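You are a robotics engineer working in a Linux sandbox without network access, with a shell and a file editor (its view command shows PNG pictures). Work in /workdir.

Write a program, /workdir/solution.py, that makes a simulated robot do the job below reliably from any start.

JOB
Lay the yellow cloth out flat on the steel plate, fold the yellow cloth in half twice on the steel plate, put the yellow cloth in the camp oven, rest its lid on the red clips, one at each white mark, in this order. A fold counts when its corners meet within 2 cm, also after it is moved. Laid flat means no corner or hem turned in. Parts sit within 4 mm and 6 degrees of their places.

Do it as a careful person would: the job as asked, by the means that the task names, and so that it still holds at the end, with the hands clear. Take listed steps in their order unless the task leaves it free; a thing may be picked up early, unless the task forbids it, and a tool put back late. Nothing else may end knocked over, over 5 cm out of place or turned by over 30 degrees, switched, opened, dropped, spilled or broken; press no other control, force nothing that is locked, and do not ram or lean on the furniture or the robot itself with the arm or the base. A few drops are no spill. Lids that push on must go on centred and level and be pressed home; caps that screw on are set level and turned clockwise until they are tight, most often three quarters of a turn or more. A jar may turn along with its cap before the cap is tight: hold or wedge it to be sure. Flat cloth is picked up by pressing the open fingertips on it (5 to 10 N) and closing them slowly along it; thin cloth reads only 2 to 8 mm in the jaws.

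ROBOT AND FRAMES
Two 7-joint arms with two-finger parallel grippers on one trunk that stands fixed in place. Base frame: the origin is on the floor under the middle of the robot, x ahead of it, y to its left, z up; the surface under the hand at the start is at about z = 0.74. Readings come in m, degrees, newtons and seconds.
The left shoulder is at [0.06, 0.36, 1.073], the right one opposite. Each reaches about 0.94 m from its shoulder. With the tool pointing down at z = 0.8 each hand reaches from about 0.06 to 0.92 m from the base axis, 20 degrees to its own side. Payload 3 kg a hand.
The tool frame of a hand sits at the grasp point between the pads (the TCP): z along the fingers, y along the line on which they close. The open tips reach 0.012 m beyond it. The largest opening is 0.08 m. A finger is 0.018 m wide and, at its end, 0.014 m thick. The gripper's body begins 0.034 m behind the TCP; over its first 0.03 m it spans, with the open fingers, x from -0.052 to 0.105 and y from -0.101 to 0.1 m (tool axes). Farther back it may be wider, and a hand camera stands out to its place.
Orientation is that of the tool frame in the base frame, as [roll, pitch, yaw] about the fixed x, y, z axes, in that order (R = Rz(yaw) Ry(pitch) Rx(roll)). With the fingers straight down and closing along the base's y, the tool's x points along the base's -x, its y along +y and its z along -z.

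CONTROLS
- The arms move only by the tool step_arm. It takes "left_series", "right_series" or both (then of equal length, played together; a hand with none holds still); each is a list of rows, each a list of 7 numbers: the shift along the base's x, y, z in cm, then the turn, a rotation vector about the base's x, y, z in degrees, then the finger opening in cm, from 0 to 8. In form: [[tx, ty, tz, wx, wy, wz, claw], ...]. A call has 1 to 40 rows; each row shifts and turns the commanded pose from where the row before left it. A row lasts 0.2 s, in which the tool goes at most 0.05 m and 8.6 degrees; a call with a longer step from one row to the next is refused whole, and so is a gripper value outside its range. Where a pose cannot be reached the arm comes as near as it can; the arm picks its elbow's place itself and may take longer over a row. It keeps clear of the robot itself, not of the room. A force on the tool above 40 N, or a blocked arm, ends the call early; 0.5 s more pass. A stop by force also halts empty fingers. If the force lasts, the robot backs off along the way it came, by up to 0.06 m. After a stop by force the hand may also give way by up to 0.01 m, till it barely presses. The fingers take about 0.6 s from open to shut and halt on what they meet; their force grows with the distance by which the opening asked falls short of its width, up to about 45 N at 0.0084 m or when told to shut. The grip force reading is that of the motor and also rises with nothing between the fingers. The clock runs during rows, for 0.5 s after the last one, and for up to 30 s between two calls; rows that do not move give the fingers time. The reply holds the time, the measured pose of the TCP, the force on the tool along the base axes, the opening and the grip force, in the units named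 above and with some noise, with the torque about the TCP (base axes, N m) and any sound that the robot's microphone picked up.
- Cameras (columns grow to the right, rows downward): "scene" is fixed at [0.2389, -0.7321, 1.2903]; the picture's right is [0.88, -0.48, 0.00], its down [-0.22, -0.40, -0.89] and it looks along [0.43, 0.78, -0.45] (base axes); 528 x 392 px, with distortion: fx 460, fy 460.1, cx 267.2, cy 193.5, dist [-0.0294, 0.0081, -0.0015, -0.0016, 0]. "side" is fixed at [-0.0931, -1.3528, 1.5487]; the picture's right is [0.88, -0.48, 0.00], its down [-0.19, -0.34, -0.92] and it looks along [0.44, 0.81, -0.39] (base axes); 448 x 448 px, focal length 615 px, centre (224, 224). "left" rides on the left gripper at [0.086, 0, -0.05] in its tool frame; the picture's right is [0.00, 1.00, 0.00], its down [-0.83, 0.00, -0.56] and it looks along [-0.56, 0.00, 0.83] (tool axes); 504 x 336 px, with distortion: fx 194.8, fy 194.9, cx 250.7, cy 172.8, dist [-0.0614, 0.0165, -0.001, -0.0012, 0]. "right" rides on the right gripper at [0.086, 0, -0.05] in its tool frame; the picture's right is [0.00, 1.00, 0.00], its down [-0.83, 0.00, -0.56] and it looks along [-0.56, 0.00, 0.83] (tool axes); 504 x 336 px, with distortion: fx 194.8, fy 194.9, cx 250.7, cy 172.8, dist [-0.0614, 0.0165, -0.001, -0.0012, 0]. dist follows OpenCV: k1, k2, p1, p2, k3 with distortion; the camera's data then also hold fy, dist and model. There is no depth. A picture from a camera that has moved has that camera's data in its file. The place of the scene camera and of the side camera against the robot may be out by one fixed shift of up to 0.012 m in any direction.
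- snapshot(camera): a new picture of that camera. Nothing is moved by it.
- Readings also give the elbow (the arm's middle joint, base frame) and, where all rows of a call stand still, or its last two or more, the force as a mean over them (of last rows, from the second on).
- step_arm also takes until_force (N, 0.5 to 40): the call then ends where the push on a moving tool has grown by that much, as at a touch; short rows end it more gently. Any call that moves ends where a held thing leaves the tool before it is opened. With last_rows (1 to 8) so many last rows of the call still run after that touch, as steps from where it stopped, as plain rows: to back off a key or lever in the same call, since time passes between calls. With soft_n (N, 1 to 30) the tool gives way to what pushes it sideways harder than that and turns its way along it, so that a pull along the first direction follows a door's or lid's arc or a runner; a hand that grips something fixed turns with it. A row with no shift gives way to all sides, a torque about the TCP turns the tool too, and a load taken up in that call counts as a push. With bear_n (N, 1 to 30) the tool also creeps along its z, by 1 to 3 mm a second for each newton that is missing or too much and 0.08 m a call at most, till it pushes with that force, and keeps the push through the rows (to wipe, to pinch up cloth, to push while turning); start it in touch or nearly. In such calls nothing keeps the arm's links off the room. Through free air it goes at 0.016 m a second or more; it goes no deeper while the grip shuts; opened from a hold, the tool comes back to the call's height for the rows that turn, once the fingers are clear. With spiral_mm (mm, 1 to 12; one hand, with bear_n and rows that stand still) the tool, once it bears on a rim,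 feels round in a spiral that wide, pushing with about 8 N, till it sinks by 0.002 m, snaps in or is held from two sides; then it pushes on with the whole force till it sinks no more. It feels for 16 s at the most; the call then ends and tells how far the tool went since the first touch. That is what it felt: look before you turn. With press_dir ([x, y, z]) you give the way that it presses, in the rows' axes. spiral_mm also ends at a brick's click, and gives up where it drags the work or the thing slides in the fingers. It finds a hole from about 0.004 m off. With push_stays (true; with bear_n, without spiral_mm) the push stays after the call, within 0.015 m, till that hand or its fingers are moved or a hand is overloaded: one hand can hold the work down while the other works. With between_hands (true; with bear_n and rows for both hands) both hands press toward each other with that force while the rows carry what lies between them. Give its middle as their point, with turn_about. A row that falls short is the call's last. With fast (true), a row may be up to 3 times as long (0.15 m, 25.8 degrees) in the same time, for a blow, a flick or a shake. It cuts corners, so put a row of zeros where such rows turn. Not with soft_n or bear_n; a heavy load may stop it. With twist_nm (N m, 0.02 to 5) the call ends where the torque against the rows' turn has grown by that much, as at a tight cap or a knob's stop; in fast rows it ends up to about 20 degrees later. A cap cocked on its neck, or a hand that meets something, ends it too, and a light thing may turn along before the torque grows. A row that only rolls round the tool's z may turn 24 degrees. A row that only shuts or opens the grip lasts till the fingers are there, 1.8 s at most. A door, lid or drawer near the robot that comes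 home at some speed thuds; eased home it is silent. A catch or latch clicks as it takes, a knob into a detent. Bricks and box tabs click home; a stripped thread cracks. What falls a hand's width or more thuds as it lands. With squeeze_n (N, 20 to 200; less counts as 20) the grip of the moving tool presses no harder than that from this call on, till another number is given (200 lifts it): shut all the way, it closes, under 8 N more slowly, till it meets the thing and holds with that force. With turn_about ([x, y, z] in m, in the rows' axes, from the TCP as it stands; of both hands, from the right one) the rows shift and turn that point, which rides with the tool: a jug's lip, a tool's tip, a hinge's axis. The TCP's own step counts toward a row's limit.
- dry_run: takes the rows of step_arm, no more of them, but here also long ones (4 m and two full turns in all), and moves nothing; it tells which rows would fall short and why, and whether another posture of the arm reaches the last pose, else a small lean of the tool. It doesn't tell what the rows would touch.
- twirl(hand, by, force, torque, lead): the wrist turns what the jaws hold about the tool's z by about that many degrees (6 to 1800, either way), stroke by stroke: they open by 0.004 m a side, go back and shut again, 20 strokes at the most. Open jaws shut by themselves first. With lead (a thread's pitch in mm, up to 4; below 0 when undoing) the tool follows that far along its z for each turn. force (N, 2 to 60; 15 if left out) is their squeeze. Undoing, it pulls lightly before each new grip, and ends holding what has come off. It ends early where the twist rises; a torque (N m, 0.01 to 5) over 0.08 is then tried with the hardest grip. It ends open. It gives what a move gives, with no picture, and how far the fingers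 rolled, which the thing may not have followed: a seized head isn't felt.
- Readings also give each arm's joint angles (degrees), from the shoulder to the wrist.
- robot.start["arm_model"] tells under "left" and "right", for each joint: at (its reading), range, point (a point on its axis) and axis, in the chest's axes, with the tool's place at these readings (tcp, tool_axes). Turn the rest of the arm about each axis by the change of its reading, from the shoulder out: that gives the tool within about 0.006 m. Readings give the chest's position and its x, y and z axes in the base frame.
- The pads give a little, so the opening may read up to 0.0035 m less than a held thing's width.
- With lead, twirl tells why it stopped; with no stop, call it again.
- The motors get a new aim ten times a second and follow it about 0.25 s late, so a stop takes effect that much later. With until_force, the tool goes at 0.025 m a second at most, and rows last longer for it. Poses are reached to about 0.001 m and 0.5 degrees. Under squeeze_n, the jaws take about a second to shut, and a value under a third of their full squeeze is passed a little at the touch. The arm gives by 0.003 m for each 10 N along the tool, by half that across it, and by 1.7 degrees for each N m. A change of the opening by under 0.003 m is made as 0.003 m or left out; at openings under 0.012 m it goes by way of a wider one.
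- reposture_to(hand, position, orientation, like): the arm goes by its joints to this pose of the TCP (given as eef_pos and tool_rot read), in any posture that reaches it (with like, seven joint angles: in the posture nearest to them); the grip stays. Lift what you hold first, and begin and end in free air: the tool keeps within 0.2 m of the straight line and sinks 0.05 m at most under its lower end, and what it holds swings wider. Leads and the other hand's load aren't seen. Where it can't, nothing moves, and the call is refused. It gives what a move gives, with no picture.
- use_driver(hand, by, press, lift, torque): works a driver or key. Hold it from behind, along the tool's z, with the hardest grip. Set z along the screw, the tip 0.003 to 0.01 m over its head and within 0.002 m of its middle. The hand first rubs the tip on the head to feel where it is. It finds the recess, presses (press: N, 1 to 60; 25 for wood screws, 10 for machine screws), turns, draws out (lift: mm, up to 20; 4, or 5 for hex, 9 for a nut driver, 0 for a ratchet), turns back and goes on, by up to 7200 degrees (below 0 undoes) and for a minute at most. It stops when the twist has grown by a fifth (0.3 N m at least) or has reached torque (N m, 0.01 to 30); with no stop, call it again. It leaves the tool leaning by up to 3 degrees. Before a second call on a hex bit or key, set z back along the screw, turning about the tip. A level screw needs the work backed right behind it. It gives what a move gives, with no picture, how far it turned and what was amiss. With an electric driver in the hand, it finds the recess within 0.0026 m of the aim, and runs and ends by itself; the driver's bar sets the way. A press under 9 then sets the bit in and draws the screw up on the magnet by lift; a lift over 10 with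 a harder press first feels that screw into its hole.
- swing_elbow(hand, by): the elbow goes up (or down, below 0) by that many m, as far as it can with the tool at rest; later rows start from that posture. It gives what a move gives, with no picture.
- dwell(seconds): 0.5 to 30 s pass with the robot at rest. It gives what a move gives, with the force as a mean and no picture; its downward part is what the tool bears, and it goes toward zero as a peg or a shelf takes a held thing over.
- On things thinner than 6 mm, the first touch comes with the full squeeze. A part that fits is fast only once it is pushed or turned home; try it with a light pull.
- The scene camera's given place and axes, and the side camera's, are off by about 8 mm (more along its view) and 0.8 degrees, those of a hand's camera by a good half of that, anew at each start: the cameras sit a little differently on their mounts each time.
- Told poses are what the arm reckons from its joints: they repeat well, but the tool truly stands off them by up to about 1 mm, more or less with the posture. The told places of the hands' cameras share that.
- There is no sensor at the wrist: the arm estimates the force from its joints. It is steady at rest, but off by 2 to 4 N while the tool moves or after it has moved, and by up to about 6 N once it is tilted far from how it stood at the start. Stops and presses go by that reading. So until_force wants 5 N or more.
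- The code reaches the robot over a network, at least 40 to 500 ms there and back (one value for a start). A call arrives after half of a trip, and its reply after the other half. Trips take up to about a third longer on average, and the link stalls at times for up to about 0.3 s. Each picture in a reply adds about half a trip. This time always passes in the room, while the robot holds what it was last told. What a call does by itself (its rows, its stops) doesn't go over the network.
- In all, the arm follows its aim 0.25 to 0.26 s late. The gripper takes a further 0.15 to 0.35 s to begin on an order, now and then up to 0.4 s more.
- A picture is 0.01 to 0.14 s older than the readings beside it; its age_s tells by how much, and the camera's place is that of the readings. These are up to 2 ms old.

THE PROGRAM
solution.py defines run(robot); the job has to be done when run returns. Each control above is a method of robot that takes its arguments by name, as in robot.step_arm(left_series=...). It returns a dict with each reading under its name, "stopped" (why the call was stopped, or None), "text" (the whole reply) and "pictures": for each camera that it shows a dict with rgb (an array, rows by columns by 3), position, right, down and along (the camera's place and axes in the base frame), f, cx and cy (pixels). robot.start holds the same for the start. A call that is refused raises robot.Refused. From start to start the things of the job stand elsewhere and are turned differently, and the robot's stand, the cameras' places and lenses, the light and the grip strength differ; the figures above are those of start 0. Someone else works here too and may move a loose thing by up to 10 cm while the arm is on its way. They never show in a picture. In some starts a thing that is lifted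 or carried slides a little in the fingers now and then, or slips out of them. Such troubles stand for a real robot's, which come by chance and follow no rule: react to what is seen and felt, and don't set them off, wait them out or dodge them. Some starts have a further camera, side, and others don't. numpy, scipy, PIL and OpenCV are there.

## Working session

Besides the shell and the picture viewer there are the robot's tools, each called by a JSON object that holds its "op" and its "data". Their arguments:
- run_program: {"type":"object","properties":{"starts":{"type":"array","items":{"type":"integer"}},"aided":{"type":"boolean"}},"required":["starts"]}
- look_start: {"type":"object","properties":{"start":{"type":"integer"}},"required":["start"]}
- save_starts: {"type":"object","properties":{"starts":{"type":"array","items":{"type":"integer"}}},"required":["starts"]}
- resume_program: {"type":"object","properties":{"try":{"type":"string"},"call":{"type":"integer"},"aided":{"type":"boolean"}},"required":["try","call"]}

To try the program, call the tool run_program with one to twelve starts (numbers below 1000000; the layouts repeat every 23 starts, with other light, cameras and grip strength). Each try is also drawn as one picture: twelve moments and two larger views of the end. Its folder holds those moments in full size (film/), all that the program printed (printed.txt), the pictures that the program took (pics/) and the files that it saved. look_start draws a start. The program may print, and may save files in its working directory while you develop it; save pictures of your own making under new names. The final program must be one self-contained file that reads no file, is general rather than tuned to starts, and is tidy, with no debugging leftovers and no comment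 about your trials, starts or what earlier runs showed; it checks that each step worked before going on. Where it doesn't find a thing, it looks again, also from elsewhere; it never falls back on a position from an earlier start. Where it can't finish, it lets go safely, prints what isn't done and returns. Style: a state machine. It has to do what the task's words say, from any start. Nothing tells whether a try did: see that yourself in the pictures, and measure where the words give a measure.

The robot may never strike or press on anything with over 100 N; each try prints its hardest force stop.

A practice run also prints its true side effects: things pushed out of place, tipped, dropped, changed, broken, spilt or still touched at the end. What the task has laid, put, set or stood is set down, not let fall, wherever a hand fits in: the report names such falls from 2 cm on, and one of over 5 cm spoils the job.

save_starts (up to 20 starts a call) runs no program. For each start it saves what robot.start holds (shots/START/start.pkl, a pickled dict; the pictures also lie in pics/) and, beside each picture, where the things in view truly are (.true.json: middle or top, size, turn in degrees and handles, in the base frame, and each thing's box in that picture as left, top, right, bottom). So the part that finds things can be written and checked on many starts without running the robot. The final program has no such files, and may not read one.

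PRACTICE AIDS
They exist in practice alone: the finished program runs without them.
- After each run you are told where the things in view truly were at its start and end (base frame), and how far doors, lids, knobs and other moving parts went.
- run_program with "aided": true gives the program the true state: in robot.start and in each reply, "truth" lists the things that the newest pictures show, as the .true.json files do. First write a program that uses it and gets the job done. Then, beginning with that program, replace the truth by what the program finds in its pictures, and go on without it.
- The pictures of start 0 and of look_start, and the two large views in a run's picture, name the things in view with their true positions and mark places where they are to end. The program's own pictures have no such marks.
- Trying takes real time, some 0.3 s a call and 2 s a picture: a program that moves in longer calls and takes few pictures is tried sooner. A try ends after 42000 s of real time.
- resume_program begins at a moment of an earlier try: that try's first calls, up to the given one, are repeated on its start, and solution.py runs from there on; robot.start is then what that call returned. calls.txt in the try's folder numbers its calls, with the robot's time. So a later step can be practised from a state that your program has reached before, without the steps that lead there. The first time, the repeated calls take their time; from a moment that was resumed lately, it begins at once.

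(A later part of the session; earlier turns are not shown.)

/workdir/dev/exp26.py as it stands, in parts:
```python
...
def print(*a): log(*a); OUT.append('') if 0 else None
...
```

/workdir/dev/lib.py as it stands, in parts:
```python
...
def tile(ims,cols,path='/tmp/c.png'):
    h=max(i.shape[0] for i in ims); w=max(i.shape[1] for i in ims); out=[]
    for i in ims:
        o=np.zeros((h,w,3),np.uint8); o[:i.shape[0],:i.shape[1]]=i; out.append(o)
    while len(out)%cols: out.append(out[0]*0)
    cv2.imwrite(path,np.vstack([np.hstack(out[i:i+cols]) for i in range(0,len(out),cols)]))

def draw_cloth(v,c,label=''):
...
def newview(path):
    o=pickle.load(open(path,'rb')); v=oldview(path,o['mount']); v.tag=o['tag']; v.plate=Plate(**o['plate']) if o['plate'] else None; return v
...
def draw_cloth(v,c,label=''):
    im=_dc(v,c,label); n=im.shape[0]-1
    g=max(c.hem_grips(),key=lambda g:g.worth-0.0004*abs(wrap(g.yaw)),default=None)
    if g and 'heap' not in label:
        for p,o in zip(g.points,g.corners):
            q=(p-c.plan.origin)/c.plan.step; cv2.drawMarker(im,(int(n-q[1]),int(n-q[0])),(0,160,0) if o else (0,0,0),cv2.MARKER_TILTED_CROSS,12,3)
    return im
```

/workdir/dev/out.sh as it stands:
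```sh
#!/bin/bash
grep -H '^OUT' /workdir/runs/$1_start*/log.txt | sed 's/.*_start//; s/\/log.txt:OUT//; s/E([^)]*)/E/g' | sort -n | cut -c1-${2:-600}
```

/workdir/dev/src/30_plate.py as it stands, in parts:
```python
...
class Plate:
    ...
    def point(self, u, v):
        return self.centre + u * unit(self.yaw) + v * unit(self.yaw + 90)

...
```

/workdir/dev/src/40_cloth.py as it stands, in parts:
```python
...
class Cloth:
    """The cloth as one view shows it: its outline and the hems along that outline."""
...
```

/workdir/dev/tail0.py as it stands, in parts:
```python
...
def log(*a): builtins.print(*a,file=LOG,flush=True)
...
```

View /tmp/c.png

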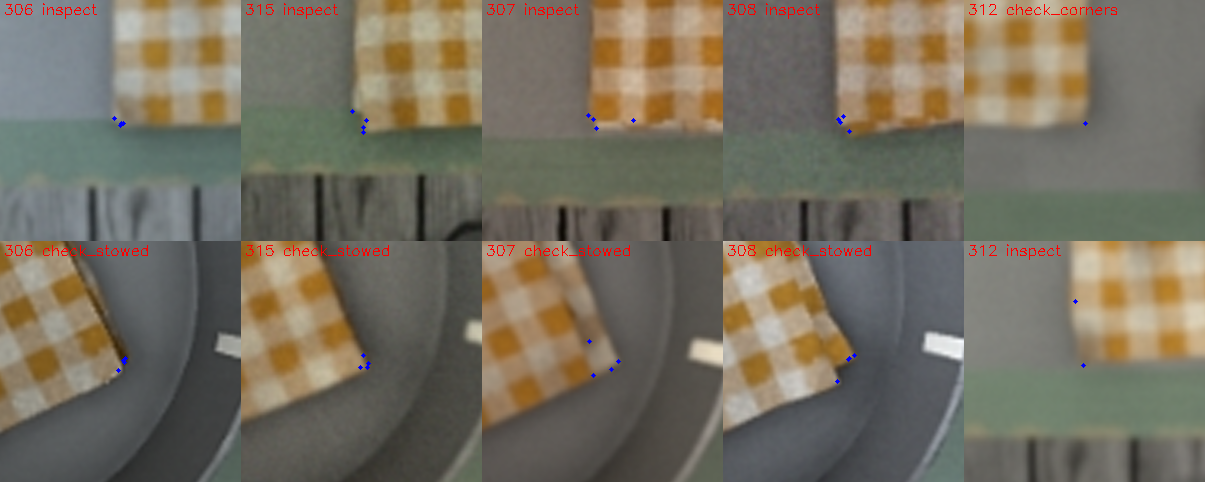

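```bash
cd /workdir/dev; cat vars39.py | head -40; for f in exp39.py exp40.py exp41.py exp42.py exp46.py; do echo "## $f"; cat $f; done; grep -H -E '^(OUT|VAR)' ../runs/1{26,27,28,29,30,31,32,33,35,36,37,38}_start*/log.txt | cut -c8-700 | head -40
```

```text
plain=[('p',10),('c',3,10),('c',2,10),('c',0,10)]
soft=[('p',10),('c',2.8,10),('u',0.006,None),('c',0,0)]
hi=[(0.037,0.028),(0.037,0.05)]; lo=[(0.0,0.023),(0.037,0.023),(0.037,0.05)]
VS=[dict(n='plain72 lo 35',op=7.2,prog=plain,push=lo,op1=3.5),dict(n='soft72 lo 44',op=7.2,prog=soft,push=lo,op1=4.4),
    dict(n='plain72 hi 44',op=7.2,prog=plain,push=hi,op1=4.4),dict(n='soft72 hi 35',op=7.2,prog=soft,push=hi,op1=3.5)]
## exp39.py
_print=print
def print(*a): log(*a)
exec(open('/workdir/dev/vars39.py').read())
class One(Job):
    def fold_once(self):
        VAR.update({k:v for k,v in self.V.items() if k[-1]=='1' or k=='bias'}); log('FOLD1',0,self.V); return Job.fold_once(self)
    def fold_again(self):
        log('FOLD2'); V=self.V; L=self.laundry; P=self.plate; arms=self.arms; robot=arms.robot; box=self.box; res=self.res
        S=corners(self); z=np.argsort(S[:,1]); R,Lf=z[:2],z[2:]
        order=[Lf[np.argmax(S[Lf,2]-0.02*S[Lf,0])],Lf[np.argmin(S[Lf,2]-0.02*S[Lf,0])],R[np.argmin(S[R,2]-0.02*S[R,0])],R[np.argmax(S[R,2]-0.02*S[R,0])]]; S0=1000*S[order]
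        def truth():
            arms.truth=robot.snapshot(camera='scene')['truth']; return 1000*corners(self)[order]
        def rep(t):
            d=(truth()-S0)[:,:2]@unit(box.yaw+90)*(-1,-1,1,1); res.append(t+'[%.0f %.0f %.0f %.0f]'%tuple(d))
        def rel(t,Q): res.append(t+''.join('(%.0f %.0f)'%tuple(q[:2]) for q in (Q-Q[3])[:3]))
        ahead=unit(box.yaw); spacing=V.get('sp',0.112); middle=box.centre+(box.size[0]/2-V.get('edge',0.007)-spacing/2)*ahead+V.get('s',0)*unit(box.yaw+90)
        res.append('S(%.0f %.0f)(%.0f %.0f)'%(*(S0[0]-S0[1])[:2],*(S0[3]-S0[2])[:2]))
        L.outward=True; H=HANDS
        L.approach_pair(middle, spacing, box.yaw - 90, V['op']); TAG[0]='arch'
        mid=1000*arms.tcp('right'); res.append('c%+.0f/%+.0f'%tuple((mid-(S0[a]+S0[b])/2)[:2]@unit(box.yaw+90) for a,b in ((0,3),(1,2))))
        for st in V['prog']:
            k=st[0]
            if k=='H': H={'l':('left',),'r':('right',),'b':HANDS}[st[1]]
            if k=='m': arms.move({h:Pose(arms.tcp(h)+at(d[0]*ahead,d[1])/1000) for h,d in zip(HANDS,st[1:]) if d},step=0.005,turn=2)
            if k=='p': L.press(H,st[1])
            if k=='c':
                to,F=st[1:3]; r=st[3] if len(st)>3 else 0.5
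                for _ in range(4):
                    w=100*max(arms.width(h) for h in H); ops=[*np.arange(w+np.sign(to-w)*r,max(to,0.2),np.sign(to-w)*r),to]
                    with suppress(Slipped):
                        arms.work(H,ops,**({'bear_n':F} if F else {})); break
                if to==0: arms.shut(H,**({'bear_n':F} if F else {}))
                rep('%g'%to)
            if k=='u': arms.move({h:Pose(arms.tcp(h)+st[1]*UP,None,st[2]) for h in H},step=0.005)
            if k=='l': arms.look('right')
        res.append('w%.1f/%.1f' % tuple(1000 * arms.width(hand) for hand in HANDS))
        goal,yaw,across=P.point(*STACK_HOME),P.yaw-3,box.yaw-90
        def way(ahead,height,pitch=0,op=None): return L.pair(at(goal+ahead*unit(yaw),P.z+height),spacing,yaw,pitch,opening=op)
        arms.move(L.pair(at(middle,P.z+0.11),spacing,across),L.pair(at(middle,P.z+0.145),spacing,max(across,-65)),step=0.02)
        edge=(P.brink-P.local(goal)[0])/np.cos(np.radians(yaw-P.yaw))
        arms.move(way(0,0.17),way(edge-0.055,0.165),way(edge-0.055,0.06),step=0.025)
        crease=CLOTH/4-0.03; h,pitch=V.get('lay',(0.026,5))
        with suppress(Unreachable): arms.move(way(edge + 0.03, 0.05), way(crease - 0.022, 0.04, pitch), way(crease, h, pitch), step=0.02)
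        rel('laid',truth())
        arms.work(HANDS, V.get('open',[1, 2, 3, 3]))
        with suppress(Unreachable): arms.move(*[way(crease + a, b, 5) for a,b in V['push']], step=0.012)
        TAG[0]='stack'; b=L.see().box(); log(b); rel('end'+errs(self,2)+f3(b.size),1000*corners(self)[order])
        if V.get('close'):
            TAG[0]='corner'; Fitter(arms,P).look_down('left',b.corner(2)+0.02*unit(45),P.z+0.11,-45,8)
    def inspect(self):
        return Job.inspect(self) if self.arms.state['t']<TMAX or self.done else None
TMAX=800
def run(robot):
    job=One(robot); job.k=variant(robot); job.V=V=VS[job.k%len(VS)]; job.res=[]
    try: job.run()
    except Exception: log(traceback.format_exc()); OUT.append('CRASH')
    log('OUT',*OUT); log('RES',V['n'],*job.res)
## exp40.py
def run(robot):
    V=pop(); job=restore(robot,V['run']); L=job.laundry; P=job.plate; arms=job.arms; v=V.get('v',0.02); sp=V.get('sp',0.106); lean=V.get('lean',(15,15)); out=[]
    order=V.get('order')
    def rep(t):
        arms.truth=robot.snapshot(camera='scene')['truth']
        Q=corners(job)[order]; print(t,''.join(f3(np.r_[P.local(q)-[P.brink,v],q[2]-P.z]) for q in Q),'w%.1f/%.1f'%tuple(1000*arms.width(h) for h in HANDS))
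    def tips(u,h,p,w=0,vv=None):
        swing=tipped(P.yaw,p); mid=L.spot(P.brink+u/1000,v+V.get('dv',-0.003),h/1000)+swing@(0.0116*UP+at(unit(P.yaw),0)*w/200)
        across=at(unit(P.yaw+90),0)*sp/2
        return {'left':Pose(mid+across,swing@tool(P.yaw-90,lean[0]),w),'right':Pose(mid-across,swing@tool(P.yaw+90,lean[1]),w)}
    try:
        if order is None:
            TAG[0]='strip'; box=Cloth(arms.look('left'),P.point(-0.02,0.04),0.28,P).box(); S=corners(job)
            z=np.argsort(S[:,1]); R,Lf=z[:2],z[2:]; order=[int(k) for k in (R[np.argmax(S[R,2])],R[np.argmin(S[R,2])],Lf[np.argmax(S[Lf,2])],Lf[np.argmin(S[Lf,2])])]
            print(order,'brink %.3f z %.4f'%(P.brink,P.z)); rep('S')
            L.approach('left',Pose(box.centre,tool(box.yaw),8)); L.press(('left',),6); z=arms.tcp('left')[2]
            arms.move({'left':Pose(at(P.point(-0.05,v),z),tool(P.yaw-55))},{'left':Pose(None,tool(P.yaw-90))},{'left':Pose(at(P.point(P.brink-V.get('L',0.018)+CLOTH/2,v),z))},step=0.008,turn=4,bear_n=6)
            b=L.see().box(); print('box',f3(P.local(b.centre)-[P.brink,v]),'%.1f'%(b.yaw-P.yaw),f3(b.size)); rep('T')
            start=tips(95,220,0,6)
            for h,pose in start.items(): pose.place=L.spot(-0.12,0.02+0.17*SIDE[h],0.22)
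            arms.travel(start); arms.move(tips(60,150,0,6),tips(0,80,10,6))
            robot.dwell(seconds=0.5)
        TAG[0]='clamp'
        for w in V['way']:
            if w=='look': arms.look('left'); arms.look('right')
            elif w=='L': arms.look('left')
            elif w=='see': TAG[0]='lay'; arms.look('left'); arms.look('right')
            elif w=='shut': arms.shut(HANDS)
            elif isinstance(w,str): rep(w)
            else:
                step,pts=w[0],w[1:]
                with suppress(Slipped): arms.move(*[tips(*p) for p in pts],step=step/1000,turn=5)
        if V.get('end'): TAG[0]='stack'; b=L.see().box(); log(b); rep('F2'+errs(job,2)+f3(b.size))
    except Exception as e: log(traceback.format_exc()); print('EXC',repr(e))
## exp41.py
class One(Job):
    def inspect(self):
        nxt=Job.inspect(self)
        if self.done>=3 or nxt==self.reopen or self.arms.state['t']>1100: return None
        return nxt
def run(robot):
    job=One(robot)
    try: job.run()
    except Exception: log(traceback.format_exc()); OUT.append('CRASH')
    log('OUT',*OUT)
## exp42.py
def run(robot):
    V=pop(); job=restore(robot,V['run']); job.fitter=Fitter(job.arms,job.plate); job.done=V.get('done',1); VAR.update(V)
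    job.oven_start=V.get('drawn'); state=getattr(job,V.get('state','inspect'))
    if V.get('oven'): job.see_oven()
    try:
        for _ in range(V.get('n',20)):
            job.visits[state.__name__]+=1; TAG[0]=state.__name__
            try: state=state()
            except Trouble as t: LOGFAIL(state); print(t); state=job.recovery(state)
            if not state or state.__name__ in V.get('stop',('reopen','draw_oven')): break
    except Exception: log(traceback.format_exc()); OUT.append('CRASH')
    print(*OUT)
## exp46.py
def run(robot):
    arms=Arms(robot); T=robot.start['truth']
    class P: z=0.7405; brink=-0.22
    F=Fitter(arms,P); g=Gleaner(F,P); o=[t for t in T if t['name']=='camp oven'][0]; g.oven=Oven(np.array(o['centre'][:2]),o['yaw'])
    g.rail=(np.array([0.597,-0.22]),np.array([0,1.0]))
    clips=[t for t in T if t['name']=='rim clip']; arms.move({'left':Pose(np.array([0.5,0.45,1.0]))})
    def where(p):
        F.look_down('right',g.oven.centre-[0.03,0],P.z+0.3,opening=8)
        t=min([t for t in arms.truth if t['name']=='rim clip'],key=lambda t:length(t['centre'][:2]-p)); q=np.array(t['centre'][:2])
        print('r%.0f z%.0f t%d'%(1000*length(q-g.oven.centre),1000*t['centre'][2],t['tilt']),end=' -> '); return Clip(q,t['yaw'],CLIP)
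    for c,(a,lean) in zip(clips,((190,-45),(250,-45),(130,-45),(320,-45))):
        c=Clip(np.array(c['centre'][:2]),c['yaw'],CLIP); F.look_down('right',c.place,P.z+0.155,0,3.2); F.take_clip(c,P.z+RAIL_TOP,0)
        p=ring(g.oven.centre,0.116,a); ax=tool(180,lean)
        arms.carry('right',Pose(at(p,P.z+RIM_TOP+0.04)-TIP*ax[:,2],ax)); arms.work(('right',),[4]*4); c=where(p)
        for k in range(3):
            if g.grip(c,P.z+OVEN_FLOOR) is None:
                try: g.rake(c,(-1)**k)
                except Trouble as t: print(t)
                c=where(c.place)
        print()
/126_start12/log.txt:VAR dict(run='125_start12',way=[(25,(-35,30,30,6),(-35,-20,30,6)),'look',(6,(-7,-20,30,6),(-7,-20,30,6)),'look','under',(4,(-8,-10,30,6),(-3,3,30,6),(-3,3,30,6)),'look','up',(2,(0,4,30,0)),'shut','look','shut.'])
/127_start12/log.txt:VAR dict(run='125_start12',way=[(25,(-35,30,30,6),(-35,-20,30,6)),'look',(6,(-7,-20,30,6),(-7,-20,30,6)),'look','under',(4,(-8,-10,30,6),(-3,3,30,6),(-3,3,30,6)),'look','up',(2,(0,4,30,0)),'shut','look','shut.'])
/128_start12/log.txt:VAR dict(run='125_start12',order=[2,3,1,0],way=[(25,(-35,30,35,8),(-35,-27,35,8)),(8,(-6,-27,35,8),(-6,-27,35,8)),'L','under',(3,(-6,-8,35,8),(-6,-8,35,8)),'L','mid',(3,(-5,4,35,8),(-5,4,35,8)),'L','up',(3,(3,4,35,8),(3,4,35,8)),'look','in',(2,(3,4,35,2)),'look',(2,(3,4,35,0)),'shut','L','shut.'])
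/129_start12/log.txt:VAR dict(run='125_start12',order=[2,3,1,0],way=[(25,(-30,30,27,8),(-30,-25,27,8)),(8,(-10,-25,27,8),(-10,-25,27,8)),'L','under',(3,(-10,-8,27,8),(-10,-8,27,8)),'L','mid',(3,(-9,2,27,8),(-6,6,27,8),(-6,6,27,8)),'L','up',(3,(3,5,27,8),(3,5,27,8)),'look','in',(2,(3,4,27,2)),'look',(2,(3,4,27,0)),'shut','L','shut.'])
/130_start12/log.txt:VAR dict(run='125_start12',order=[2,3,1,0],way=[(25,(-30,30,27,8),(-30,-24,27,8)),(8,(-10,-24,27,8),(-10,-24,27,8)),(3,(-10,6,27,8),(-10,6,27,8)),'L','mid',(3,(-9,18,27,8),(-9,18,27,8)),'L','up',(2,(-9,18,27,2)),'look',(2,(-9,18,27,0)),'shut','look','shut.',(20,(10,70,20),(30,160,10),(20,270,5),(-55,280,0),(-55,190,0)),'hang',(20,(20,150,0),(100,135,0),(190,130,0)),'drawn','look'])
/131_start12/log.txt:VAR dict(run='125_start12',order=[2,3,1,0],end=1,way=[(25,(-30,30,27,8),(-30,-24,27,8)),(8,(-10,-24,27,8),(-10,-24,27,8)),(3,(-10,9,27,8),(-10,9,27,8)),(2,(-10,10,27,0)),'shut','shut.',(20,(10,70,20),(30,160,10),(20,270,5),(-55,280,0),(-55,190,0)),(20,(20,150,0),(100,130,0),(202,115,0)),'drawn','see',(15,(160,112,8),(120,90,18)),'see',(12,(85,55,25)),'over','see',(8,(55,15,27),(55,15,27)),'placed','see',(2,(52,15,27,1),(46,15,27,2),(36,15,27,3)),'open',(10,(30,50,20,3))])
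/132_start12/log.txt:VAR dict(run='125_start12')
/133_start12/log.txt:VAR dict(run='125_start12',done=2,stop=('check_clips','reopen'))
/135_start202/log.txt:VAR dict(run='134_start202',ov=0.024,dv=0.025,way=[(-180,75),(-110,50),(-40,3),(-5,-20),(33,-26)])
/136_start202/log.txt:VAR dict(run='134_start202',ov=0.035,turn=45,way=[(-180,120),(-100,80),(-30,25),(10,-15),(50,-26)])
/137_start201/log.txt:VAR dict(run='134_start201',ov=0.026,dv=0.035,way=[(-180,80),(-110,55),(-40,3),(-5,-20),(33,-26)])
```

```bash
cd /workdir/dev; cat src/60_arms.py
```

```text
# ---------------------------------------------------------------- the arms

@dataclass
class Pose:
    """Where a hand is to go; whatever is None stays as it is."""
    place: object = None
    axes: object = None
    opening: float = None


def attitude(hand, axes):
    """The tool's tilt (a level rotation vector) and its yaw, the latter within the range of that wrist."""
    normal = np.cross(-UP, axes[:, 2])
    tilt = normal / max(length(normal), 1e-9) * np.degrees(np.arctan2(length(normal), -axes[2, 2]))
    middle = -63.0 * SIDE[hand]
    return np.r_[tilt[:2], middle + wrap(heading(-spin(tilt, -1) @ axes[:, 0]) - middle)]


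def reach_left(hand, place, axes):
    """How much farther the wrist could stretch at this pose."""
    arm = place - 0.21 * axes[:, 2] - at(SHOULDER[hand], SHOULDER_Z)
    along = arm @ axes[:, 2]
    return 0.719 - np.hypot(along, np.sqrt(arm @ arm - along ** 2) - 0.088)


def cramped(hand, place, axes):
    """Whether a hand points outward close to its shoulder: unless the elbow is swung out, the wrist may flip there."""
    arm = place[:2] - SHOULDER[hand]
    return length(arm) < 0.71 and axes[:2, 2] @ unit(heading(arm)) > 0.35


class Arms:
    """The two arms: their last readings, their moves and their cameras."""

    def __init__(self, robot):
        self.robot, self.state = robot, robot.start
        self.opening = {hand: min(8.0, round(100 * self.width(hand), 1)) for hand in HANDS}
        self.mounts = {hand: np.zeros(6) for hand in HANDS}
        self.table = dict.fromkeys(HANDS)
        self.knocks = 0

    def tcp(self, hand):
        return np.array(self.state[hand + '_eef_pos'])

    def axes(self, hand):
        return Rotation.from_euler('xyz', self.state[hand + '_tool_rot'], degrees=True).as_matrix()

    def width(self, hand):
        return self.state[hand + '_grip_width']

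    def force(self, hand):
        return np.array(self.state[hand + '_force'])

    def look(self, hand):
        picture = self.robot.snapshot(camera=hand)['pictures'][hand]
        view = View(picture, self.tcp(hand), self.axes(hand), self.width(hand), self.mounts[hand], self.table[hand])
        self.table[hand] = view.table
        return view

    def rows(self, ways, step, turn):
        """Rows for straight moves through ways, each of which gives some hands a Pose."""
        hands = [hand for hand in HANDS if any(hand in way for way in ways)]
        now = {h: np.r_[self.tcp(h), attitude(h, self.axes(h)), self.opening[h]] for h in hands}
        tracks = {h: [now[h]] for h in hands}
        for way in ways:
            goal = {h: now[h].copy() for h in hands}
            for h, pose in way.items():
                if pose.place is not None:
                    goal[h][:3] = pose.place
                if pose.axes is not None:
                    goal[h][3:6] = attitude(h, pose.axes)
                if pose.opening is not None:
                    goal[h][6] = pose.opening
            gaps = [goal[h] - now[h] for h in hands]
            count = int(max(max(length(g[:3]) / step, (length(g[3:5]) + abs(g[5])) / turn) for g in gaps)) + 1
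            for h in hands:
                tracks[h] += list(np.linspace(now[h], goal[h], count + 1)[1:])
            now = goal
        series = {}
        for h in hands:
            track = np.array(tracks[h])
            turns = (Rotation.from_rotvec(at(track[:, 3:5], 0), degrees=True)
                     * Rotation.from_rotvec(track[:, 5:6] * UP, degrees=True))
            series[h] = np.c_[100 * np.diff(track[:, :3], axis=0),
                              (turns[1:] * turns[:-1].inv()).as_rotvec(degrees=True), track[1:, 6]].tolist()
        return series

    def play(self, series, **options):
        """Run rows. Returns whether a touch ended them; any other stop is trouble."""
        for first in range(0, max(map(len, series.values())), 40):
            part = {hand: rows[first:first + 40] for hand, rows in series.items()}
            self.state = self.robot.step_arm(**{hand + '_series': rows for hand, rows in part.items()}, **options)
            self.opening.update({hand: rows[-1][6] for hand, rows in part.items()})
            stopped = self.state['stopped']
            if stopped and 'left the tool' in stopped:
                raise Slipped('a hand lost its hold')
            if stopped and 'until_force' in options:
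                return True
            if stopped:
                self.knocks += 1
                raise Trouble('a move was stopped: ' + stopped)
            if 'out of reach' in self.state['text']:
                raise Unreachable('a pose is out of reach')
        return False

    def move(self, *ways, step=0.045, turn=8.0, **options):
        return self.play(self.rows(ways, step, turn), **options)

    def travel(self, way):
        """Go through free air to poses; on the way each arm turns, high up, into a plain posture with its elbow out."""
        def station(hand, place, axes):
            arm = place[:2] - SHOULDER[hand]
            reach = np.clip(length(arm), 0.65 if cramped(hand, place, axes) else 0.56, 0.7)
            spots = at(ring(SHOULDER[hand], np.linspace(reach, 0.5, 20), heading(arm)), max(place[2], SURFACE_Z + 0.24))
            return next((spot for spot in spots if reach_left(hand, spot, axes) > 0.01), spots[-1])

        self.rise(way, SURFACE_Z + 0.14)
        with suppress(Unreachable):
            self.move({hand: Pose(station(hand, self.tcp(hand), self.axes(hand)), None, pose.opening) for hand, pose in way.items()})
        for hand, pose in way.items():
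            self.reposture(hand, station(hand, pose.place, pose.axes), pose.axes)
        self.move(way)

    def fly(self, hand, pose):
        """Travel to a pose; for a cramped one, by way of a place ahead of the shoulder where the elbow is swung out."""
        if not cramped(hand, pose.place, pose.axes):
            return self.travel({hand: pose})
        ahead = at(SHOULDER[hand] + 0.65 * unit(-9 * SIDE[hand]), SURFACE_Z + 0.25)
        self.travel({hand: Pose(ahead, tool(180 - SIDE[hand], -30), pose.opening)})
        self.state = self.robot.swing_elbow(hand=hand, by=-0.05)
        self.move({hand: pose})

    def carry(self, hand, pose):
        """Rise to the height of a pose and go straight there; if the arm's posture does not allow that, fly."""
        try:
            self.arrive({hand: Pose(at(self.tcp(hand), max(self.tcp(hand)[2], pose.place[2])))}, {hand: pose})
        except Unreachable:
            OUT.append('FLY')
            self.fly(hand, Pose(pose.place + 0.03 * UP, pose.axes))
            self.arrive({hand: pose})

    def reposture(self, hand, place, axes):
        inward = -SIDE[hand] * heading(place[:2] - SHOULDER[hand])
        roll = inward + SIDE[hand] * attitude(hand, axes)[2]
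        out = float(np.interp(roll, (-205, -185, 85, 100), (55, 15, 15, 0)))
        for like in ({'like': [inward - out, 20, out, 110, 0, 50, float(np.clip(roll, -200, 112))]}, {}):
            try:
                self.state = self.robot.reposture_to(
                    hand=hand, position=place.tolist(),
                    orientation=Rotation.from_matrix(axes).as_euler('xyz', degrees=True).tolist(), **like)
                return
            except self.robot.Refused:
                log('REFUSED', self.state[hand + '_joint angles'])
                continue
        self.move({hand: Pose(place, axes)})

    def arrive(self, *ways, within=0.002, **options):
        """Move, then take out what is left of the distance to the last way."""
        self.move(*ways, {hand: Pose() for hand in ways[-1]}, **options)
        for _ in range(3):
            gaps = {hand: pose.place - self.tcp(hand) for hand, pose in ways[-1].items()}
            if all(length(gap) < within for gap in gaps.values()):
                return
            self.move({hand: Pose(self.tcp(hand) + gap * (1 if length(gap) > 0.003 else 0.6), ways[-1][hand].axes)
                       for hand, gap in gaps.items()})

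    def work(self, hands, openings, shift=(0, 0, 0), **options):
        """Rows that run through finger openings, all with the same shift of the hands."""
        rows = [[*(100 * np.asarray(shift, float)), 0, 0, 0, opening] for opening in openings]
        return self.play({hand: rows for hand in hands}, **options)

    def shut(self, hands, **options):
        """Close the fingers fully; a soft thing that gives way in them can end a call early."""
        for _ in range(4):
            with suppress(Slipped):
                return self.work(hands, [0, 0], **options)

    def holds(self, hand):
        return self.opening[hand] == 0 and self.width(hand) > 0.0008

    def rise(self, hands, z):
        """Lift hands straight up to at least a height."""
        low = {hand: Pose(at(self.tcp(hand), z)) for hand in hands if self.tcp(hand)[2] < z - 0.005}
        if low:
            with suppress(Unreachable):
                self.move(low)
        if any(self.tcp(hand)[2] < z - 0.04 for hand in low):
            raise Unreachable('a hand does not get clear')
```

```bash
cd /workdir/dev; cat > t_str.py <<'EOF'
import re,glob,sys,numpy as np
def f(v): return '('+' '.join('%3.0f'%x for x in v)+')'
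A=[];E=[]
for fn in sorted(sum([glob.glob('/workdir/runs/%s_start*/log.txt'%r) for r in sys.argv[1:]],[])):
    rows=[]
    for l in open(fn):
        m=re.match(r'look (\d+) (\w+) \w+ \S+ (\(.*\)) ',l)
        if m: rows.append((m.group(2),np.array([[float(x) for x in p.split()] for p in re.findall(r'\(([^)]*)\)',m.group(3))]),float(l.split()[-2])))
        if l.startswith('ears'):
            g=[np.array(p.split(),float) for p in re.findall(r'\(([^)]*)\)',l)]; E.append(np.r_[g[0],g[1],g[2]])
    for i in range(len(rows)-1):
        if rows[i][0]=='check_corners' and rows[i+1][2]<0.6:
            flat,S=rows[i][1],rows[i+1][1]; c=flat.mean(0); o=sorted(range(4),key=lambda k:(flat[k,0]>c[0],flat[k,1]>c[1]))
            d=np.r_[(S[o[2]]-S[o[0]])[:2],(S[o[3]]-S[o[1]])[:2]]; A.append(d); print(fn[14:17],fn[23:26],f(flat[o,2]-741),'FR-NR',f(d[:2]),'FL-NL',f(d[2:]))
print(np.median(A,0),np.std(A,0))
E=np.array(E); print(np.round((E[:,:4]-E[:,8:]).mean(0),1),np.round((E[:,:4]-E[:,8:]).std(0),1))
EOF
python3 t_str.py 134 144
```

```text
134 200 (  0   0   0   1) FR-NR (  5   6) FL-NL (  4   4)
134 201 (  7   0   0   0) FR-NR (  0  -3) FL-NL (  8  -2)
134 202 (  0   7   0   0) FR-NR (  3   2) FL-NL (  4   6)
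134 203 (  6   0   0   0) FR-NR (  1   1) FL-NL (  4  -2)
134 204 (  0  16   1   1) FR-NR (  4   0) FL-NL (  1   2)
134 205 (  0   2   1   0) FR-NR (  5   1) FL-NL ( -2   0)
134 206 (  0   6   1   0) FR-NR (  6   1) FL-NL (  2   0)
134 207 (  0  10   0   0) FR-NR ( 10   0) FL-NL (  4  -2)
134 208 (  0   0   0   0) FR-NR (  2  -1) FL-NL (  4  -2)
134 209 (  0   0   0   0) FR-NR (  9   2) FL-NL (  1   2)
134 210 (  0   0   0   1) FR-NR ( 10   2) FL-NL (  6   2)
134 211 (  0   1   0   0) FR-NR (  6   4) FL-NL (  4   2)
144 304 (  0   4   1   0) FR-NR (  6   3) FL-NL (  7   2)
144 305 (  4   9   2   0) FR-NR ( -2   9) FL-NL ( 17  14)
144 305 (  6  10   1   4) FR-NR (  9   3) FL-NL (  6   4)
144 305 (  2  15   3   3) FR-NR ( 10   1) FL-NL ( -4   7)
144 306 ( 12   0   0   0) FR-NR (  1  -5) FL-NL (  4  -3)
144 307 (  0   3   1   0) FR-NR ( 18   2) FL-NL (  1   3)
144 308 (  1   8   0   4) FR-NR (  7  -7) FL-NL (  1  -4)
144 309 (  0   9   1   0) FR-NR (  4  -5) FL-NL (  2   0)
144 310 (  0   0   5   0) FR-NR (  5   2) FL-NL (  2   3)
144 311 (  0   0   0   0) FR-NR (  7   2) FL-NL (  4   1)
144 312 (  0   0   1   0) FR-NR (  7   2) FL-NL (  4   1)
144 312 ( 12   5   8   2) FR-NR ( -4  31) FL-NL (  8   4)
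144 313 (  0   2   1   0) FR-NR (  5   4) FL-NL (  7   1)
144 314 (  0   1   1   0) FR-NR (  5   3) FL-NL (  2   1)
144 315 (  7   2   1   0) FR-NR (  4  -2) FL-NL (  8   1)
[5. 2. 4. 1.] [4.26714246 6.54728501 3.82469056 3.53815185]
[-1.5 -0.8 -1.   1.2] [2.4 3.  3.2 3.2]
```

```bash
cd /workdir/dev; grep -E "^look" ../runs/144_start312/log.txt | sed -n 22,37p | cut -c1-130; cat shows.py | head -30; python3 - <<'EOF'
from lib import *
ims=[]
for n in range(25,37):
    v=newview('/workdir/runs/144_start312/v%03d.pkl'%n)
    try:
        c=Cloth(v,v.plate.point(-0.02,0.04),0.22,v.plate); im=draw_cloth(v,c,str(n)); ims.append(cv2.resize(im,None,fx=0.62,fy=0.62))
    except Exception as e: print(n,e)
tile(ims,4)
EOF
```

```text
look 22 inspect left 309.3 (580 -14 741)(587 -12 741)(585 262 741)(581 261 742) 0.52 0.755
look 23 inspect left 337.2 (582 164 741)(585 158 741)(858 169 741)(858 173 742) 0.51 0.754
look 24 offer_end left 359.6 (527 169 737)(530 163 735)(802 165 741)(801 169 742) 0.52 0.753
look 25 fold_again left 393.5 (683 165 862)(684 159 857)(586 170 743)(590 175 741) 0.29 0.862
look 26 fold_again right 393.5 (683 165 862)(684 159 857)(586 170 743)(590 175 741) 0.29 0.862
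look 27 inspect left 411.1 (578 170 744)(579 164 743)(583 170 743)(587 175 741) 0.26 0.76
look 28 inspect left 452.4 (826 135 741)(800 134 741)(612 86 741)(620 74 743) 0.44 0.767
look 29 inspect left 478.0 (720 51 741)(723 77 741)(692 268 741)(683 263 743) 0.45 0.767
look 30 inspect left 499.1 (707 37 741)(710 63 741)(679 255 741)(670 250 743) 0.45 0.767
look 31 inspect left 537.8 (726 22 750)(729 66 752)(831 242 754)(813 231 750) 0.35 0.774
look 32 inspect left 572.1 (734 22 753)(735 67 750)(832 240 755)(813 228 750) 0.36 0.775
look 33 inspect left 613.6 (578 132 742)(614 130 745)(867 80 767)(806 102 749) 0.51 0.767
look 34 inspect left 654.7 (627 107 741)(877 157 741)(672 79 743)(530 229 722) 0.51 0.763
look 35 inspect left 678.0 (623 161 741)(852 45 741)(638 112 742)(623 323 741) 0.51 0.763
look 36 inspect left 700.8 (644 107 741)(890 58 741)(673 64 742)(599 263 741) 0.5 0.763
look 37 inspect left 742.3 (825 47 743)(587 4 747)(597 227 741)(816 207 755) 0.79 0.774
exec(open('/workdir/dev/lib.py').read())
ims=[]
for d in sys.argv[1:]:
    for f in sorted(glob.glob('/workdir/runs/%s*/v*.pkl'%d))[1:2]:
        v=newview(f); pl=Plan(v,v.plate.point(-0.1,0.04),0.16,0.742,0.0008); im=rgbplan(v,pl).copy()
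        for t in v.truth:
            if t['name']=='yellow cloth':
                for q in t['own_corners']: cv2.circle(im,tuple(np.round((q[:2]-pl.origin)/pl.step).astype(int).tolist()),2,(255,0,0),-1)
        im=np.ascontiguousarray(im.transpose(1,0,2)[::-1,::-1][70:330]); cv2.putText(im,d+v.tag,(3,12),0,0.45,(0,255,255)); ims.append(im)
    for f in sorted(glob.glob('/workdir/runs/%s*/o*.png'%d)): ims.append(cv2.resize(cv2.imread(f)[150:310,130:374],(396,260),interpolation=cv2.INTER_CUBIC))
tile(ims,4)
```

View /tmp/c.png

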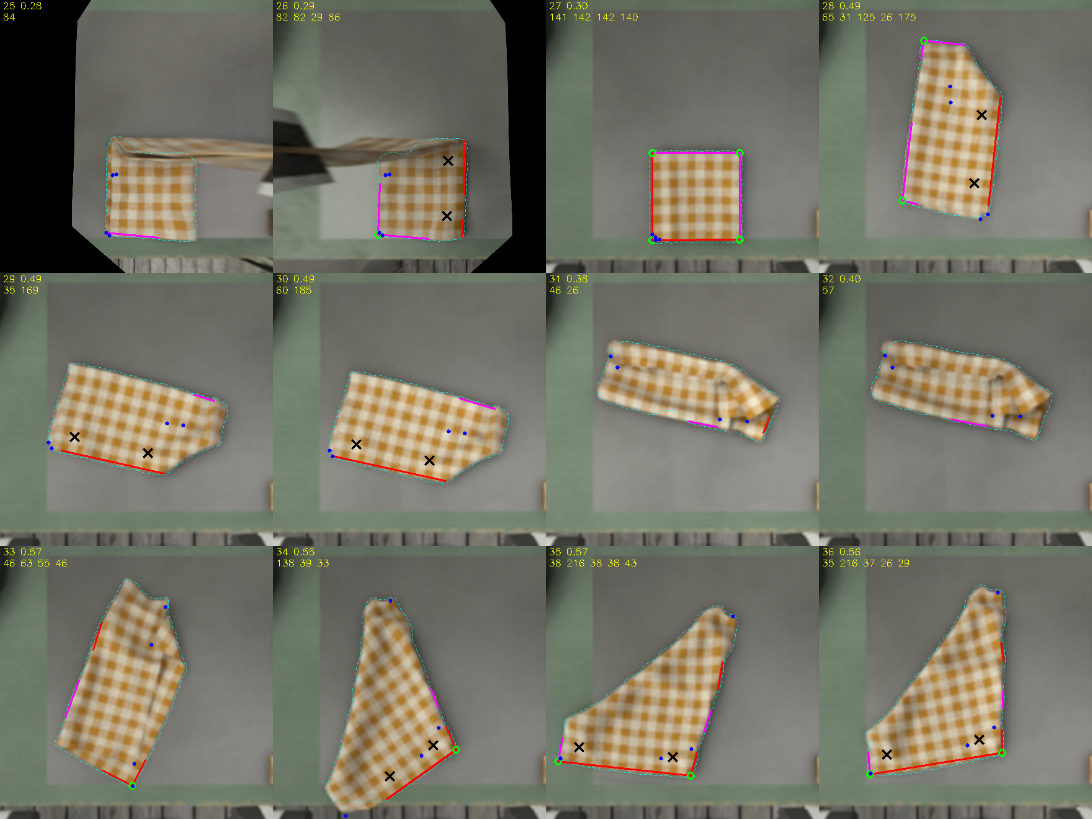

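```bash
cd /workdir/dev; cat slips.py; for s in ../runs/1[2-4][45]_start*; do n=$(grep -c "left the tool" $s/log.txt); [ $n -gt 0 ] && echo "$(basename $s): $(awk '/^look/{tag=$3} /left the tool/{printf "%s@%s ", tag, $1}' $s/log.txt)"; done
```

```text
import re,glob,sys,numpy as np
tot={}
for f in sorted(glob.glob('/workdir/runs/*/log.txt')):
    if int(f.split('/')[3][:3])<int(sys.argv[1]): continue
    hold={}
    for l in open(f):
        m=re.match(r'  (\d+\.\d) ',l)
        if not m: continue
        t=float(m.group(1))
        for h,p,w in re.findall(r'([lr])\(([-\d ]+)\) q\S+ y\S+ w(\S+)',l):
            p=np.array(p.split(),float); w=float(w); kind='clip' if 17<w<19.6 and h=='r' and p[1]<-50 else 'lid' if 9<w<13.5 and p[0]>600 and p[2]>770 else None
            H=hold.get(h)
            if H and (kind==H['k']): H['d']+=np.linalg.norm(p-H['p']); H['p']=p; H['w'].append(w); H['t1']=t; continue
            if H:
                lost='left the tool' in l and w<8
                if H['d']>40: T=tot.setdefault((f.split('/')[3],H['k']),[0,0,0]); T[0]+=1; T[1]+=H['d']; T[2]+=lost
                if lost: print(f.split('/')[3],H['k'],'held %.0fs'%(t-H['t']),'%.0fmm'%(H['d']+np.linalg.norm(p-H['p'])),'at',p,'w',H['w'][0],H['w'][-1])
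                hold[h]=None
            if kind: hold[h]=dict(k=kind,t=t,t1=t,d=0,p=p,w=[w])
for k in ('clip','lid'):
    V=[v for (r,kk),v in tot.items() if kk==k]; print(k,len(V),'runs',np.sum(V,0).round())
124_start1: inspect@329.3 inspect@639.0 
124_start11: inspect@1279.1 
124_start2: inspect@454.4 
124_start5: inspect@1400.8 
124_start8: inspect@839.9 
125_start14: check_corners@470.3 
125_start20: inspect@582.3 
134_start205: set_clip@676.0 
134_start206: take_clip@571.2 
134_start208: rest_lid@1287.3 
134_start210: check_clips@766.1 check_clips@810.6 take_clip@840.2 take_clip@964.4 
144_start305: take_clip@2645.2 
144_start308: inspect@363.1 take_clip@1232.0 
```

```bash
cd /workdir/dev; cat src/77_gleaner.py; grep -n -B7 -A3 "left the tool" ../runs/144_start305/log.txt | tail -32 | cut -c1-220
```

```text
# ---------------------------------------------------------------- getting a fallen clip back

BENCH_YAW = 135                 # of the right hand when it sets a loose clip down on the plate
SPAN = 4.2                      # the opening with which it goes for one


def filled(x, y, z):
    """Points throughout a block and its mirror image in y."""
    points = box_corners(*(np.linspace(low, high, int((high - low) / 0.008) + 2) for low, high in (x, y, z)))
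    return np.vstack([points, points * (1, -1, 1)])


# Fingertips, knuckles, body, back box, camera and camera stalk of a hand with that opening, in its tool frame
HAND = np.vstack([filled(*block) for block in (
    ((-0.009, 0.009), (0.021, 0.035), (-0.01, TIP)), ((-0.011, 0.011), (0.025, 0.047), (-0.034, -0.015)),
    ((-0.019, 0.019), (0.0, 0.094), (-0.1, -0.034)), ((-0.052, -0.02), (0.0, 0.015), (-0.08, -0.04)),
    ((0.072, 0.105), (0.0, 0.015), (-0.065, -0.035)), ((0.02, 0.072), (0.0, 0.006), (-0.11, -0.075)))])


class Gleaner:
    """How the right hand finds a loose clip, brings it to a free place on the plate, the bench, and stands it up."""

    def __init__(self, fitter, plate):
        self.arms, self.fitter, self.plate, self.z = fitter.arms, fitter, plate, plate.z
        self.oven = self.rail = None    # the rail as its middle and its direction

    @property
    def bench(self):
        def cost(place):
            return 10 * max(0.0, RIM + 0.15 - length(place - self.oven.centre)) + length(place - SHOULDER['right'])

        return min((self.plate.point(u, v) for u, v in product(np.arange(-0.14, 0.1, 0.01), np.arange(-0.12, 0.12, 0.01))), key=cost)

    def beside_rail(self, points):
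        """How far points lie to the side of the clips' rail; far, if they are beyond its ends."""
        middle, along = self.rail
        return np.where(np.abs((points - middle) @ along) < 0.132, np.abs((points - middle) @ (-along[1], along[0])), 1.0)

    def floor(self, points):
        """The height at which a clip lies at these points."""
        inside = np.linalg.norm(points - self.oven.centre, axis=-1) < RIM
        return self.z + np.maximum(OVEN_FLOOR * inside, BOARD_TOP * (self.beside_rail(points) < 0.022))

    def relief(self, points):
        """The height that a hand has to keep above at these points."""
        x, y = np.moveaxis(points - self.oven.centre, -1, 0)
        out, angle = np.hypot(x, y) - RIM, np.degrees(np.arctan2(y, x)) - self.oven.yaw
        parts = (RIM_TOP * (np.abs(out) < 0.0037), (RIM_TOP + CLIP_BACK) * ((np.abs(out) < 0.008) & (np.abs(wrap(angle, 72)) < 6)),
                 LUG_TOP * ((out > 0) & (out < 0.022) & (np.abs(wrap(angle - 90, 180)) < 16)),
                 RAIL_TOP * (self.beside_rail(points) < 0.0045))
        return np.maximum(self.floor(points), self.z + np.max(parts, 0))

    def loose(self, view):
        """The clips in a view that are neither at a mark nor on the rail, each with the height of what it is on."""
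        camera, level, found = view.place, self.z + 0.035, []
        for clip in find_clips(view, camera[:2], 0.3, level):
            on_rim, in_oven, on_rail, on_table = (
                camera[:2] + (clip.place - camera[:2]) * (camera[2] - self.z - height) / (camera[2] - level)
                for height in (RIM_TOP - 0.002, OVEN_FLOOR + 0.009, RAIL_TOP - 0.002, 0.009))
            out = length(on_rim - self.oven.centre) - RIM
            if abs(out) < 0.007 and clip.size.prod() > 1.4 * CLIP.prod():
                if abs(wrap(heading(on_rim - self.oven.centre) - self.oven.yaw, 72)) > 9:
                    found.append((Clip(on_rim, clip.yaw, clip.size), self.z + RIM_TOP))
            elif out < 0 or self.beside_rail(on_rail) > 0.0055:
                place = in_oven if out < 0 else on_table
                found.append((Clip(place, clip.yaw, clip.size), float(self.floor(place))))
        return [(clip, floor) for clip, floor in found
                if length(clip.place - SHOULDER['right']) < 0.92 and self.plate.local(clip.place)[0] > self.plate.brink]

    def find(self, last):
        """A loose clip and the height of what it is on, looked for where it was last and then all round the oven."""
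        centre = self.oven.centre
        for place in (last, centre, *ring(centre, RIM + 0.04, np.array([180, 120, -120, 60, -60])), self.bench):
            for clip, _ in self.loose(self.fitter.look_down('right', place, self.z + RIM_TOP + 0.2, opening=8)):
                spoke = clip.place - centre
                above = clip.place + 0.03 * np.sign(length(spoke) - RIM) * unit(heading(spoke))
                for near, floor in self.loose(self.fitter.look_down('right', above, self.z + RIM_TOP + 0.14, opening=8)):
                    if length(near.place - clip.place) < 0.025:
                        return near, floor
        raise Unseen('no loose clip is in sight')

    def on_bench(self, clip):
        return length(clip.place - self.bench) < 0.03 and abs(wrap(clip.yaw - BENCH_YAW, 90)) < 15

    def grip(self, clip, floor):
        """The best pose in which the hand has room to take a clip, and its lean; None if there is none."""
        ticks = np.arange(-150, 151) * 0.0015
        relief = self.relief(clip.place + np.dstack(np.meshgrid(ticks, ticks, indexing='ij')))
        middle = 65 + heading(clip.place - SHOULDER['right'])

        def cost(choice):
            yaw, lean, roll, short = choice
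            return abs(wrap(yaw - clip.yaw, 90)) / 60 + abs(lean) / 200 + abs(roll) / 30 + abs(short) * 80

        choices = product(np.minimum(middle + np.arange(-160, 161, 10), 240), range(-40, 21, 5), (-10, 0, 10), np.arange(-2, 3) * 0.004)
        for yaw, lean, roll, short in sorted(choices, key=cost):
            axes = tipped(yaw + 90, roll) @ tool(yaw, lean)
            place = at(clip.place + short * unit(yaw), floor + 0.0075) - TIP * axes[:, 2]
            points = place + HAND @ axes.T
            cells = np.int32(np.round((points[:, :2] - clip.place) / 0.0015)) + 150
            if (points[:, 2] > relief[cells[:, 0], cells[:, 1]] + 0.001).all() and reach_left('right', place, axes) > 0.003:
                return Pose(place, axes), lean
        return None

    def rake(self, clip, side):
        """Get a clip away from the oven's wall with one finger.

        A clip that stands high is toppled; else the finger comes down on this side of it and curls inward.
        """
        arms, spoke = self.arms, heading(clip.place - self.oven.centre)
        ahead = heading(clip.place - SHOULDER['right'])
        swing = tipped(spoke, 33 + 5 * unit(spoke - ahead)[0])
        axes = swing @ tool(ahead + 65 + wrap(spoke + 25 - ahead, 180))
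        edge = swing @ at(-0.054 * unit(spoke), -TIP)       # the back edge of the lower fingertip

        def way(radius, aside, height=0.007):
            tip = at(ring(self.oven.centre, radius, spoke + side * np.degrees(aside / radius)), self.z + OVEN_FLOOR + height)
            return {'right': Pose(tip - edge, axes, 8)}

        radius = min(length(clip.place - self.oven.centre), 0.11)
        arms.fly('right', way(0.095, 0, 0.1)['right'])
        arms.arrive(way(radius, 0, 0.03), within=0.001, step=0.02)
        with suppress(Unreachable):
            if arms.move(way(radius, 0, 0.016), step=0.002, until_force=5):
                arms.move({'right': Pose(arms.tcp('right') - at(0.02 * unit(spoke), 0))}, step=0.003, bear_n=4, press_dir=[0, 0, -1])
            elif not arms.move(way(0.109, 0.025, 0.018), way(0.109, 0.025), step=0.003, until_force=8):
                arms.move(way(0.112, 0.006), way(0.106, -0.006), way(0.086, -0.012), step=0.003, until_force=12)
        arms.rise(('right',), self.z + RIM_TOP + 0.05)

    def take(self, pose):
        arms = self.arms
        arms.fly('right', Pose(at(pose.place, self.z + 0.17), pose.axes, SPAN))
        arms.arrive({'right': Pose(pose.place + 0.022 * UP, pose.axes)}, within=0.001, step=0.02)
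        if arms.move({'right': Pose(arms.tcp('right') - 0.022 * UP)}, step=0.003, until_force=7):
            arms.move({'right': Pose(arms.tcp('right') + 0.002 * UP)})
        arms.work(('right',), [3, 2.2, 1.4, 0, 0])
        if not self.has_clip():
            raise Slipped('the loose clip is not in the fingers')

    def has_clip(self):
        return self.arms.holds('right') and self.arms.width('right') > 0.009

    def set_down(self, lean):
        """Set the held clip down on the bench, with the hand at this lean."""
        arms, axes = self.arms, tool(BENCH_YAW, lean)

        def tips(height):
            return Pose(at(self.bench, self.z + height) - TIP * axes[:, 2], axes)

        arms.carry('right', tips(0.035 if length(arms.tcp('right')[:2] - self.bench) < 0.04 else RIM_TOP + 0.04))
        arms.move({'right': tips(0.024)}, step=0.02)
        arms.move({'right': tips(0.003)}, step=0.002, until_force=6)
        arms.work(('right',), [2, 2.6, 3.2, SPAN])
        arms.rise(('right',), self.z + 0.06)

    def attitude(self, place):
        """A clip on the bench from above and from two sides: the clip, and its axes across and toward its open side."""
        toward, z = BENCH_YAW - 180, self.z + 0.01 + CLOSE_UP
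        views = [self.fitter.look_down('right', place + shift, z, toward, 8)
                 for shift in (-0.07 * unit(toward), 0.08 * unit(toward + 90), 0)]
        seen = find_clips(views[-1], place, 0.04, self.z + 0.015)
        if not seen:
            raise Slipped('the clip is not on the plate')
        return seen[0], *clip_attitude(views, seen[0], self.z)

    def turn_over(self, clip, way):
        """Turn a clip on the bench over, so that its side which faces this way goes down."""
        axes = tool(way, 22)
        self.take(Pose(at(clip.place, self.z + 0.0065) - TIP * axes[:, 2], axes))
        self.set_down(-46)


1444-look 127 take_clip right 2635.2 (768 -359 772)(764 -359 767)(760 -354 776)(768 -355 776) 0.26 0.786
1445-clip [-2.3 -0.4] -0.4 [19.6 12.3]
1446-  2636.3 r(592 -230 807) q54/-114/32 y180 w31.8 F(-0 1 -0)  
1447-  2637.6 r(591 -230 786) q52/-118/33 y180 w31.8 F(-0 -0 0)  
1448-  2638.8 r(591 -230 779) q52/-120/34 y180 w31.8 F(-1 0 1) {'until_force': 12} 
1449-  2640.4 r(591 -230 779) q52/-120/34 y180 w17.7 F(-1 0 1)  
1450-  2641.9 r(591 -231 801) q54/-116/33 y180 w17.7 F(-2 2 -1)  
1451:  2645.2 r(712 -288 877) q53/-66/60 y119 w0.0 F(-0 1 1)  stopped in row 14 (right hand): the held thing left the tool; the commanded pose is now the measured one
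1452-Traceback (most recent call last):
1453-  File "solution.py", line 1750, in run
1454-    state = state()
```

```bash
cd /workdir/dev; python3 slips.py 100 | tail -22; grep -n -B9 -A3 "left the tool" ../runs/134_start208/log.txt | cut -c1-220; ./out.sh 134 2000 | grep -E '^(205|206|208|210)' | sed 's/.*OV/OV/'
```

```text
134_start205 clip held 22s 562mm at [ 883. -156.  866.] w 18.6 18.2
134_start206 clip held 4s 253mm at [ 704. -276.  980.] w 17.9 17.9
134_start208 lid held 3s 84mm at [708.  54. 866.] w 11.5 11.5
134_start210 clip held 18s 571mm at [ 854. -222.  913.] w 17.8 17.8
134_start210 clip held 18s 509mm at [ 854. -221.  914.] w 17.8 17.8
134_start210 clip held 2s 30mm at [ 598. -232.  811.] w 17.8 17.8
134_start210 clip held 11s 359mm at [ 692. -193.  990.] w 17.8 17.8
144_start305 clip held 5s 176mm at [ 712. -288.  877.] w 17.7 17.7
144_start308 clip held 5s 162mm at [ 704. -259.  878.] w 18.0 18.0
clip 28 runs [1.3700e+02 5.7404e+04 5.0000e+00]
lid 18 runs [   38. 14056.     0.]
773-  1272.8 r(656 54 918) q-8/-34/24 y180 w79.9 F(2 -0 3)  
774-look 97 rest_lid right 1272.8 (755 -364 768)(750 -359 771)(756 -363 767)(759 -365 768) 0.27 0.791
775-rim 222.0 1.0 0.0014
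776-  1274.8 r(635 39 980) q-6/-33/28 y180 w50.0 F(0 1 1)  
777-  1278.5 r(707 54 854) q1/-1/60 y91 w50.0 F(-0 1 1)  
778-  1279.6 r(707 53 816) q1/-1/57 y91 w50.0 F(-1 -0 2)  
779-  1280.5 r(707 54 818) q1/-1/56 y91 w50.0 F(0 -1 0)  
780-  1282.8 r(708 53 782) q1/-2/55 y91 w50.0 F(-0 1 2) {'until_force': 10} 
781-  1284.5 r(707 53 782) q1/-2/55 y91 w11.5 F(-1 1 1)  
782:  1287.3 r(708 54 866) q2/-2/61 y91 w0.0 F(-1 -0 -3)  stopped in row 11 (right hand): the held thing left the tool; the commanded pose is now the measured one
783-Traceback (most recent call last):
784-  File "solution.py", line 1504, in run
785-    state = state()
OV[10]:138+135 -8/1.2 !set_clip 0/2.9 0/1.2 0/1.7 !take_clip !take_clip !take_clip !take_clip !take_clip !take_clip !take_clip
OV[8]:139+136 0/0.6 0/0.4 0/1.3 0/0.5 !take_clip !take_clip !take_clip !take_clip !take_clip !take_clip !take_clip
OV[12]:139+136 0/0.3 0/3.0 !take_clip 0/1.7 0/0.8 !take_clip 0/1.6 dz-0 !rest_lid dz0 lid(2 -1 69)0/0
OV[9]:139+137 !set_clip !set_clip !take_clip !take_clip !take_clip !take_clip 0/0.5 0/1.7 !take_clip !take_clip !take_clip
```

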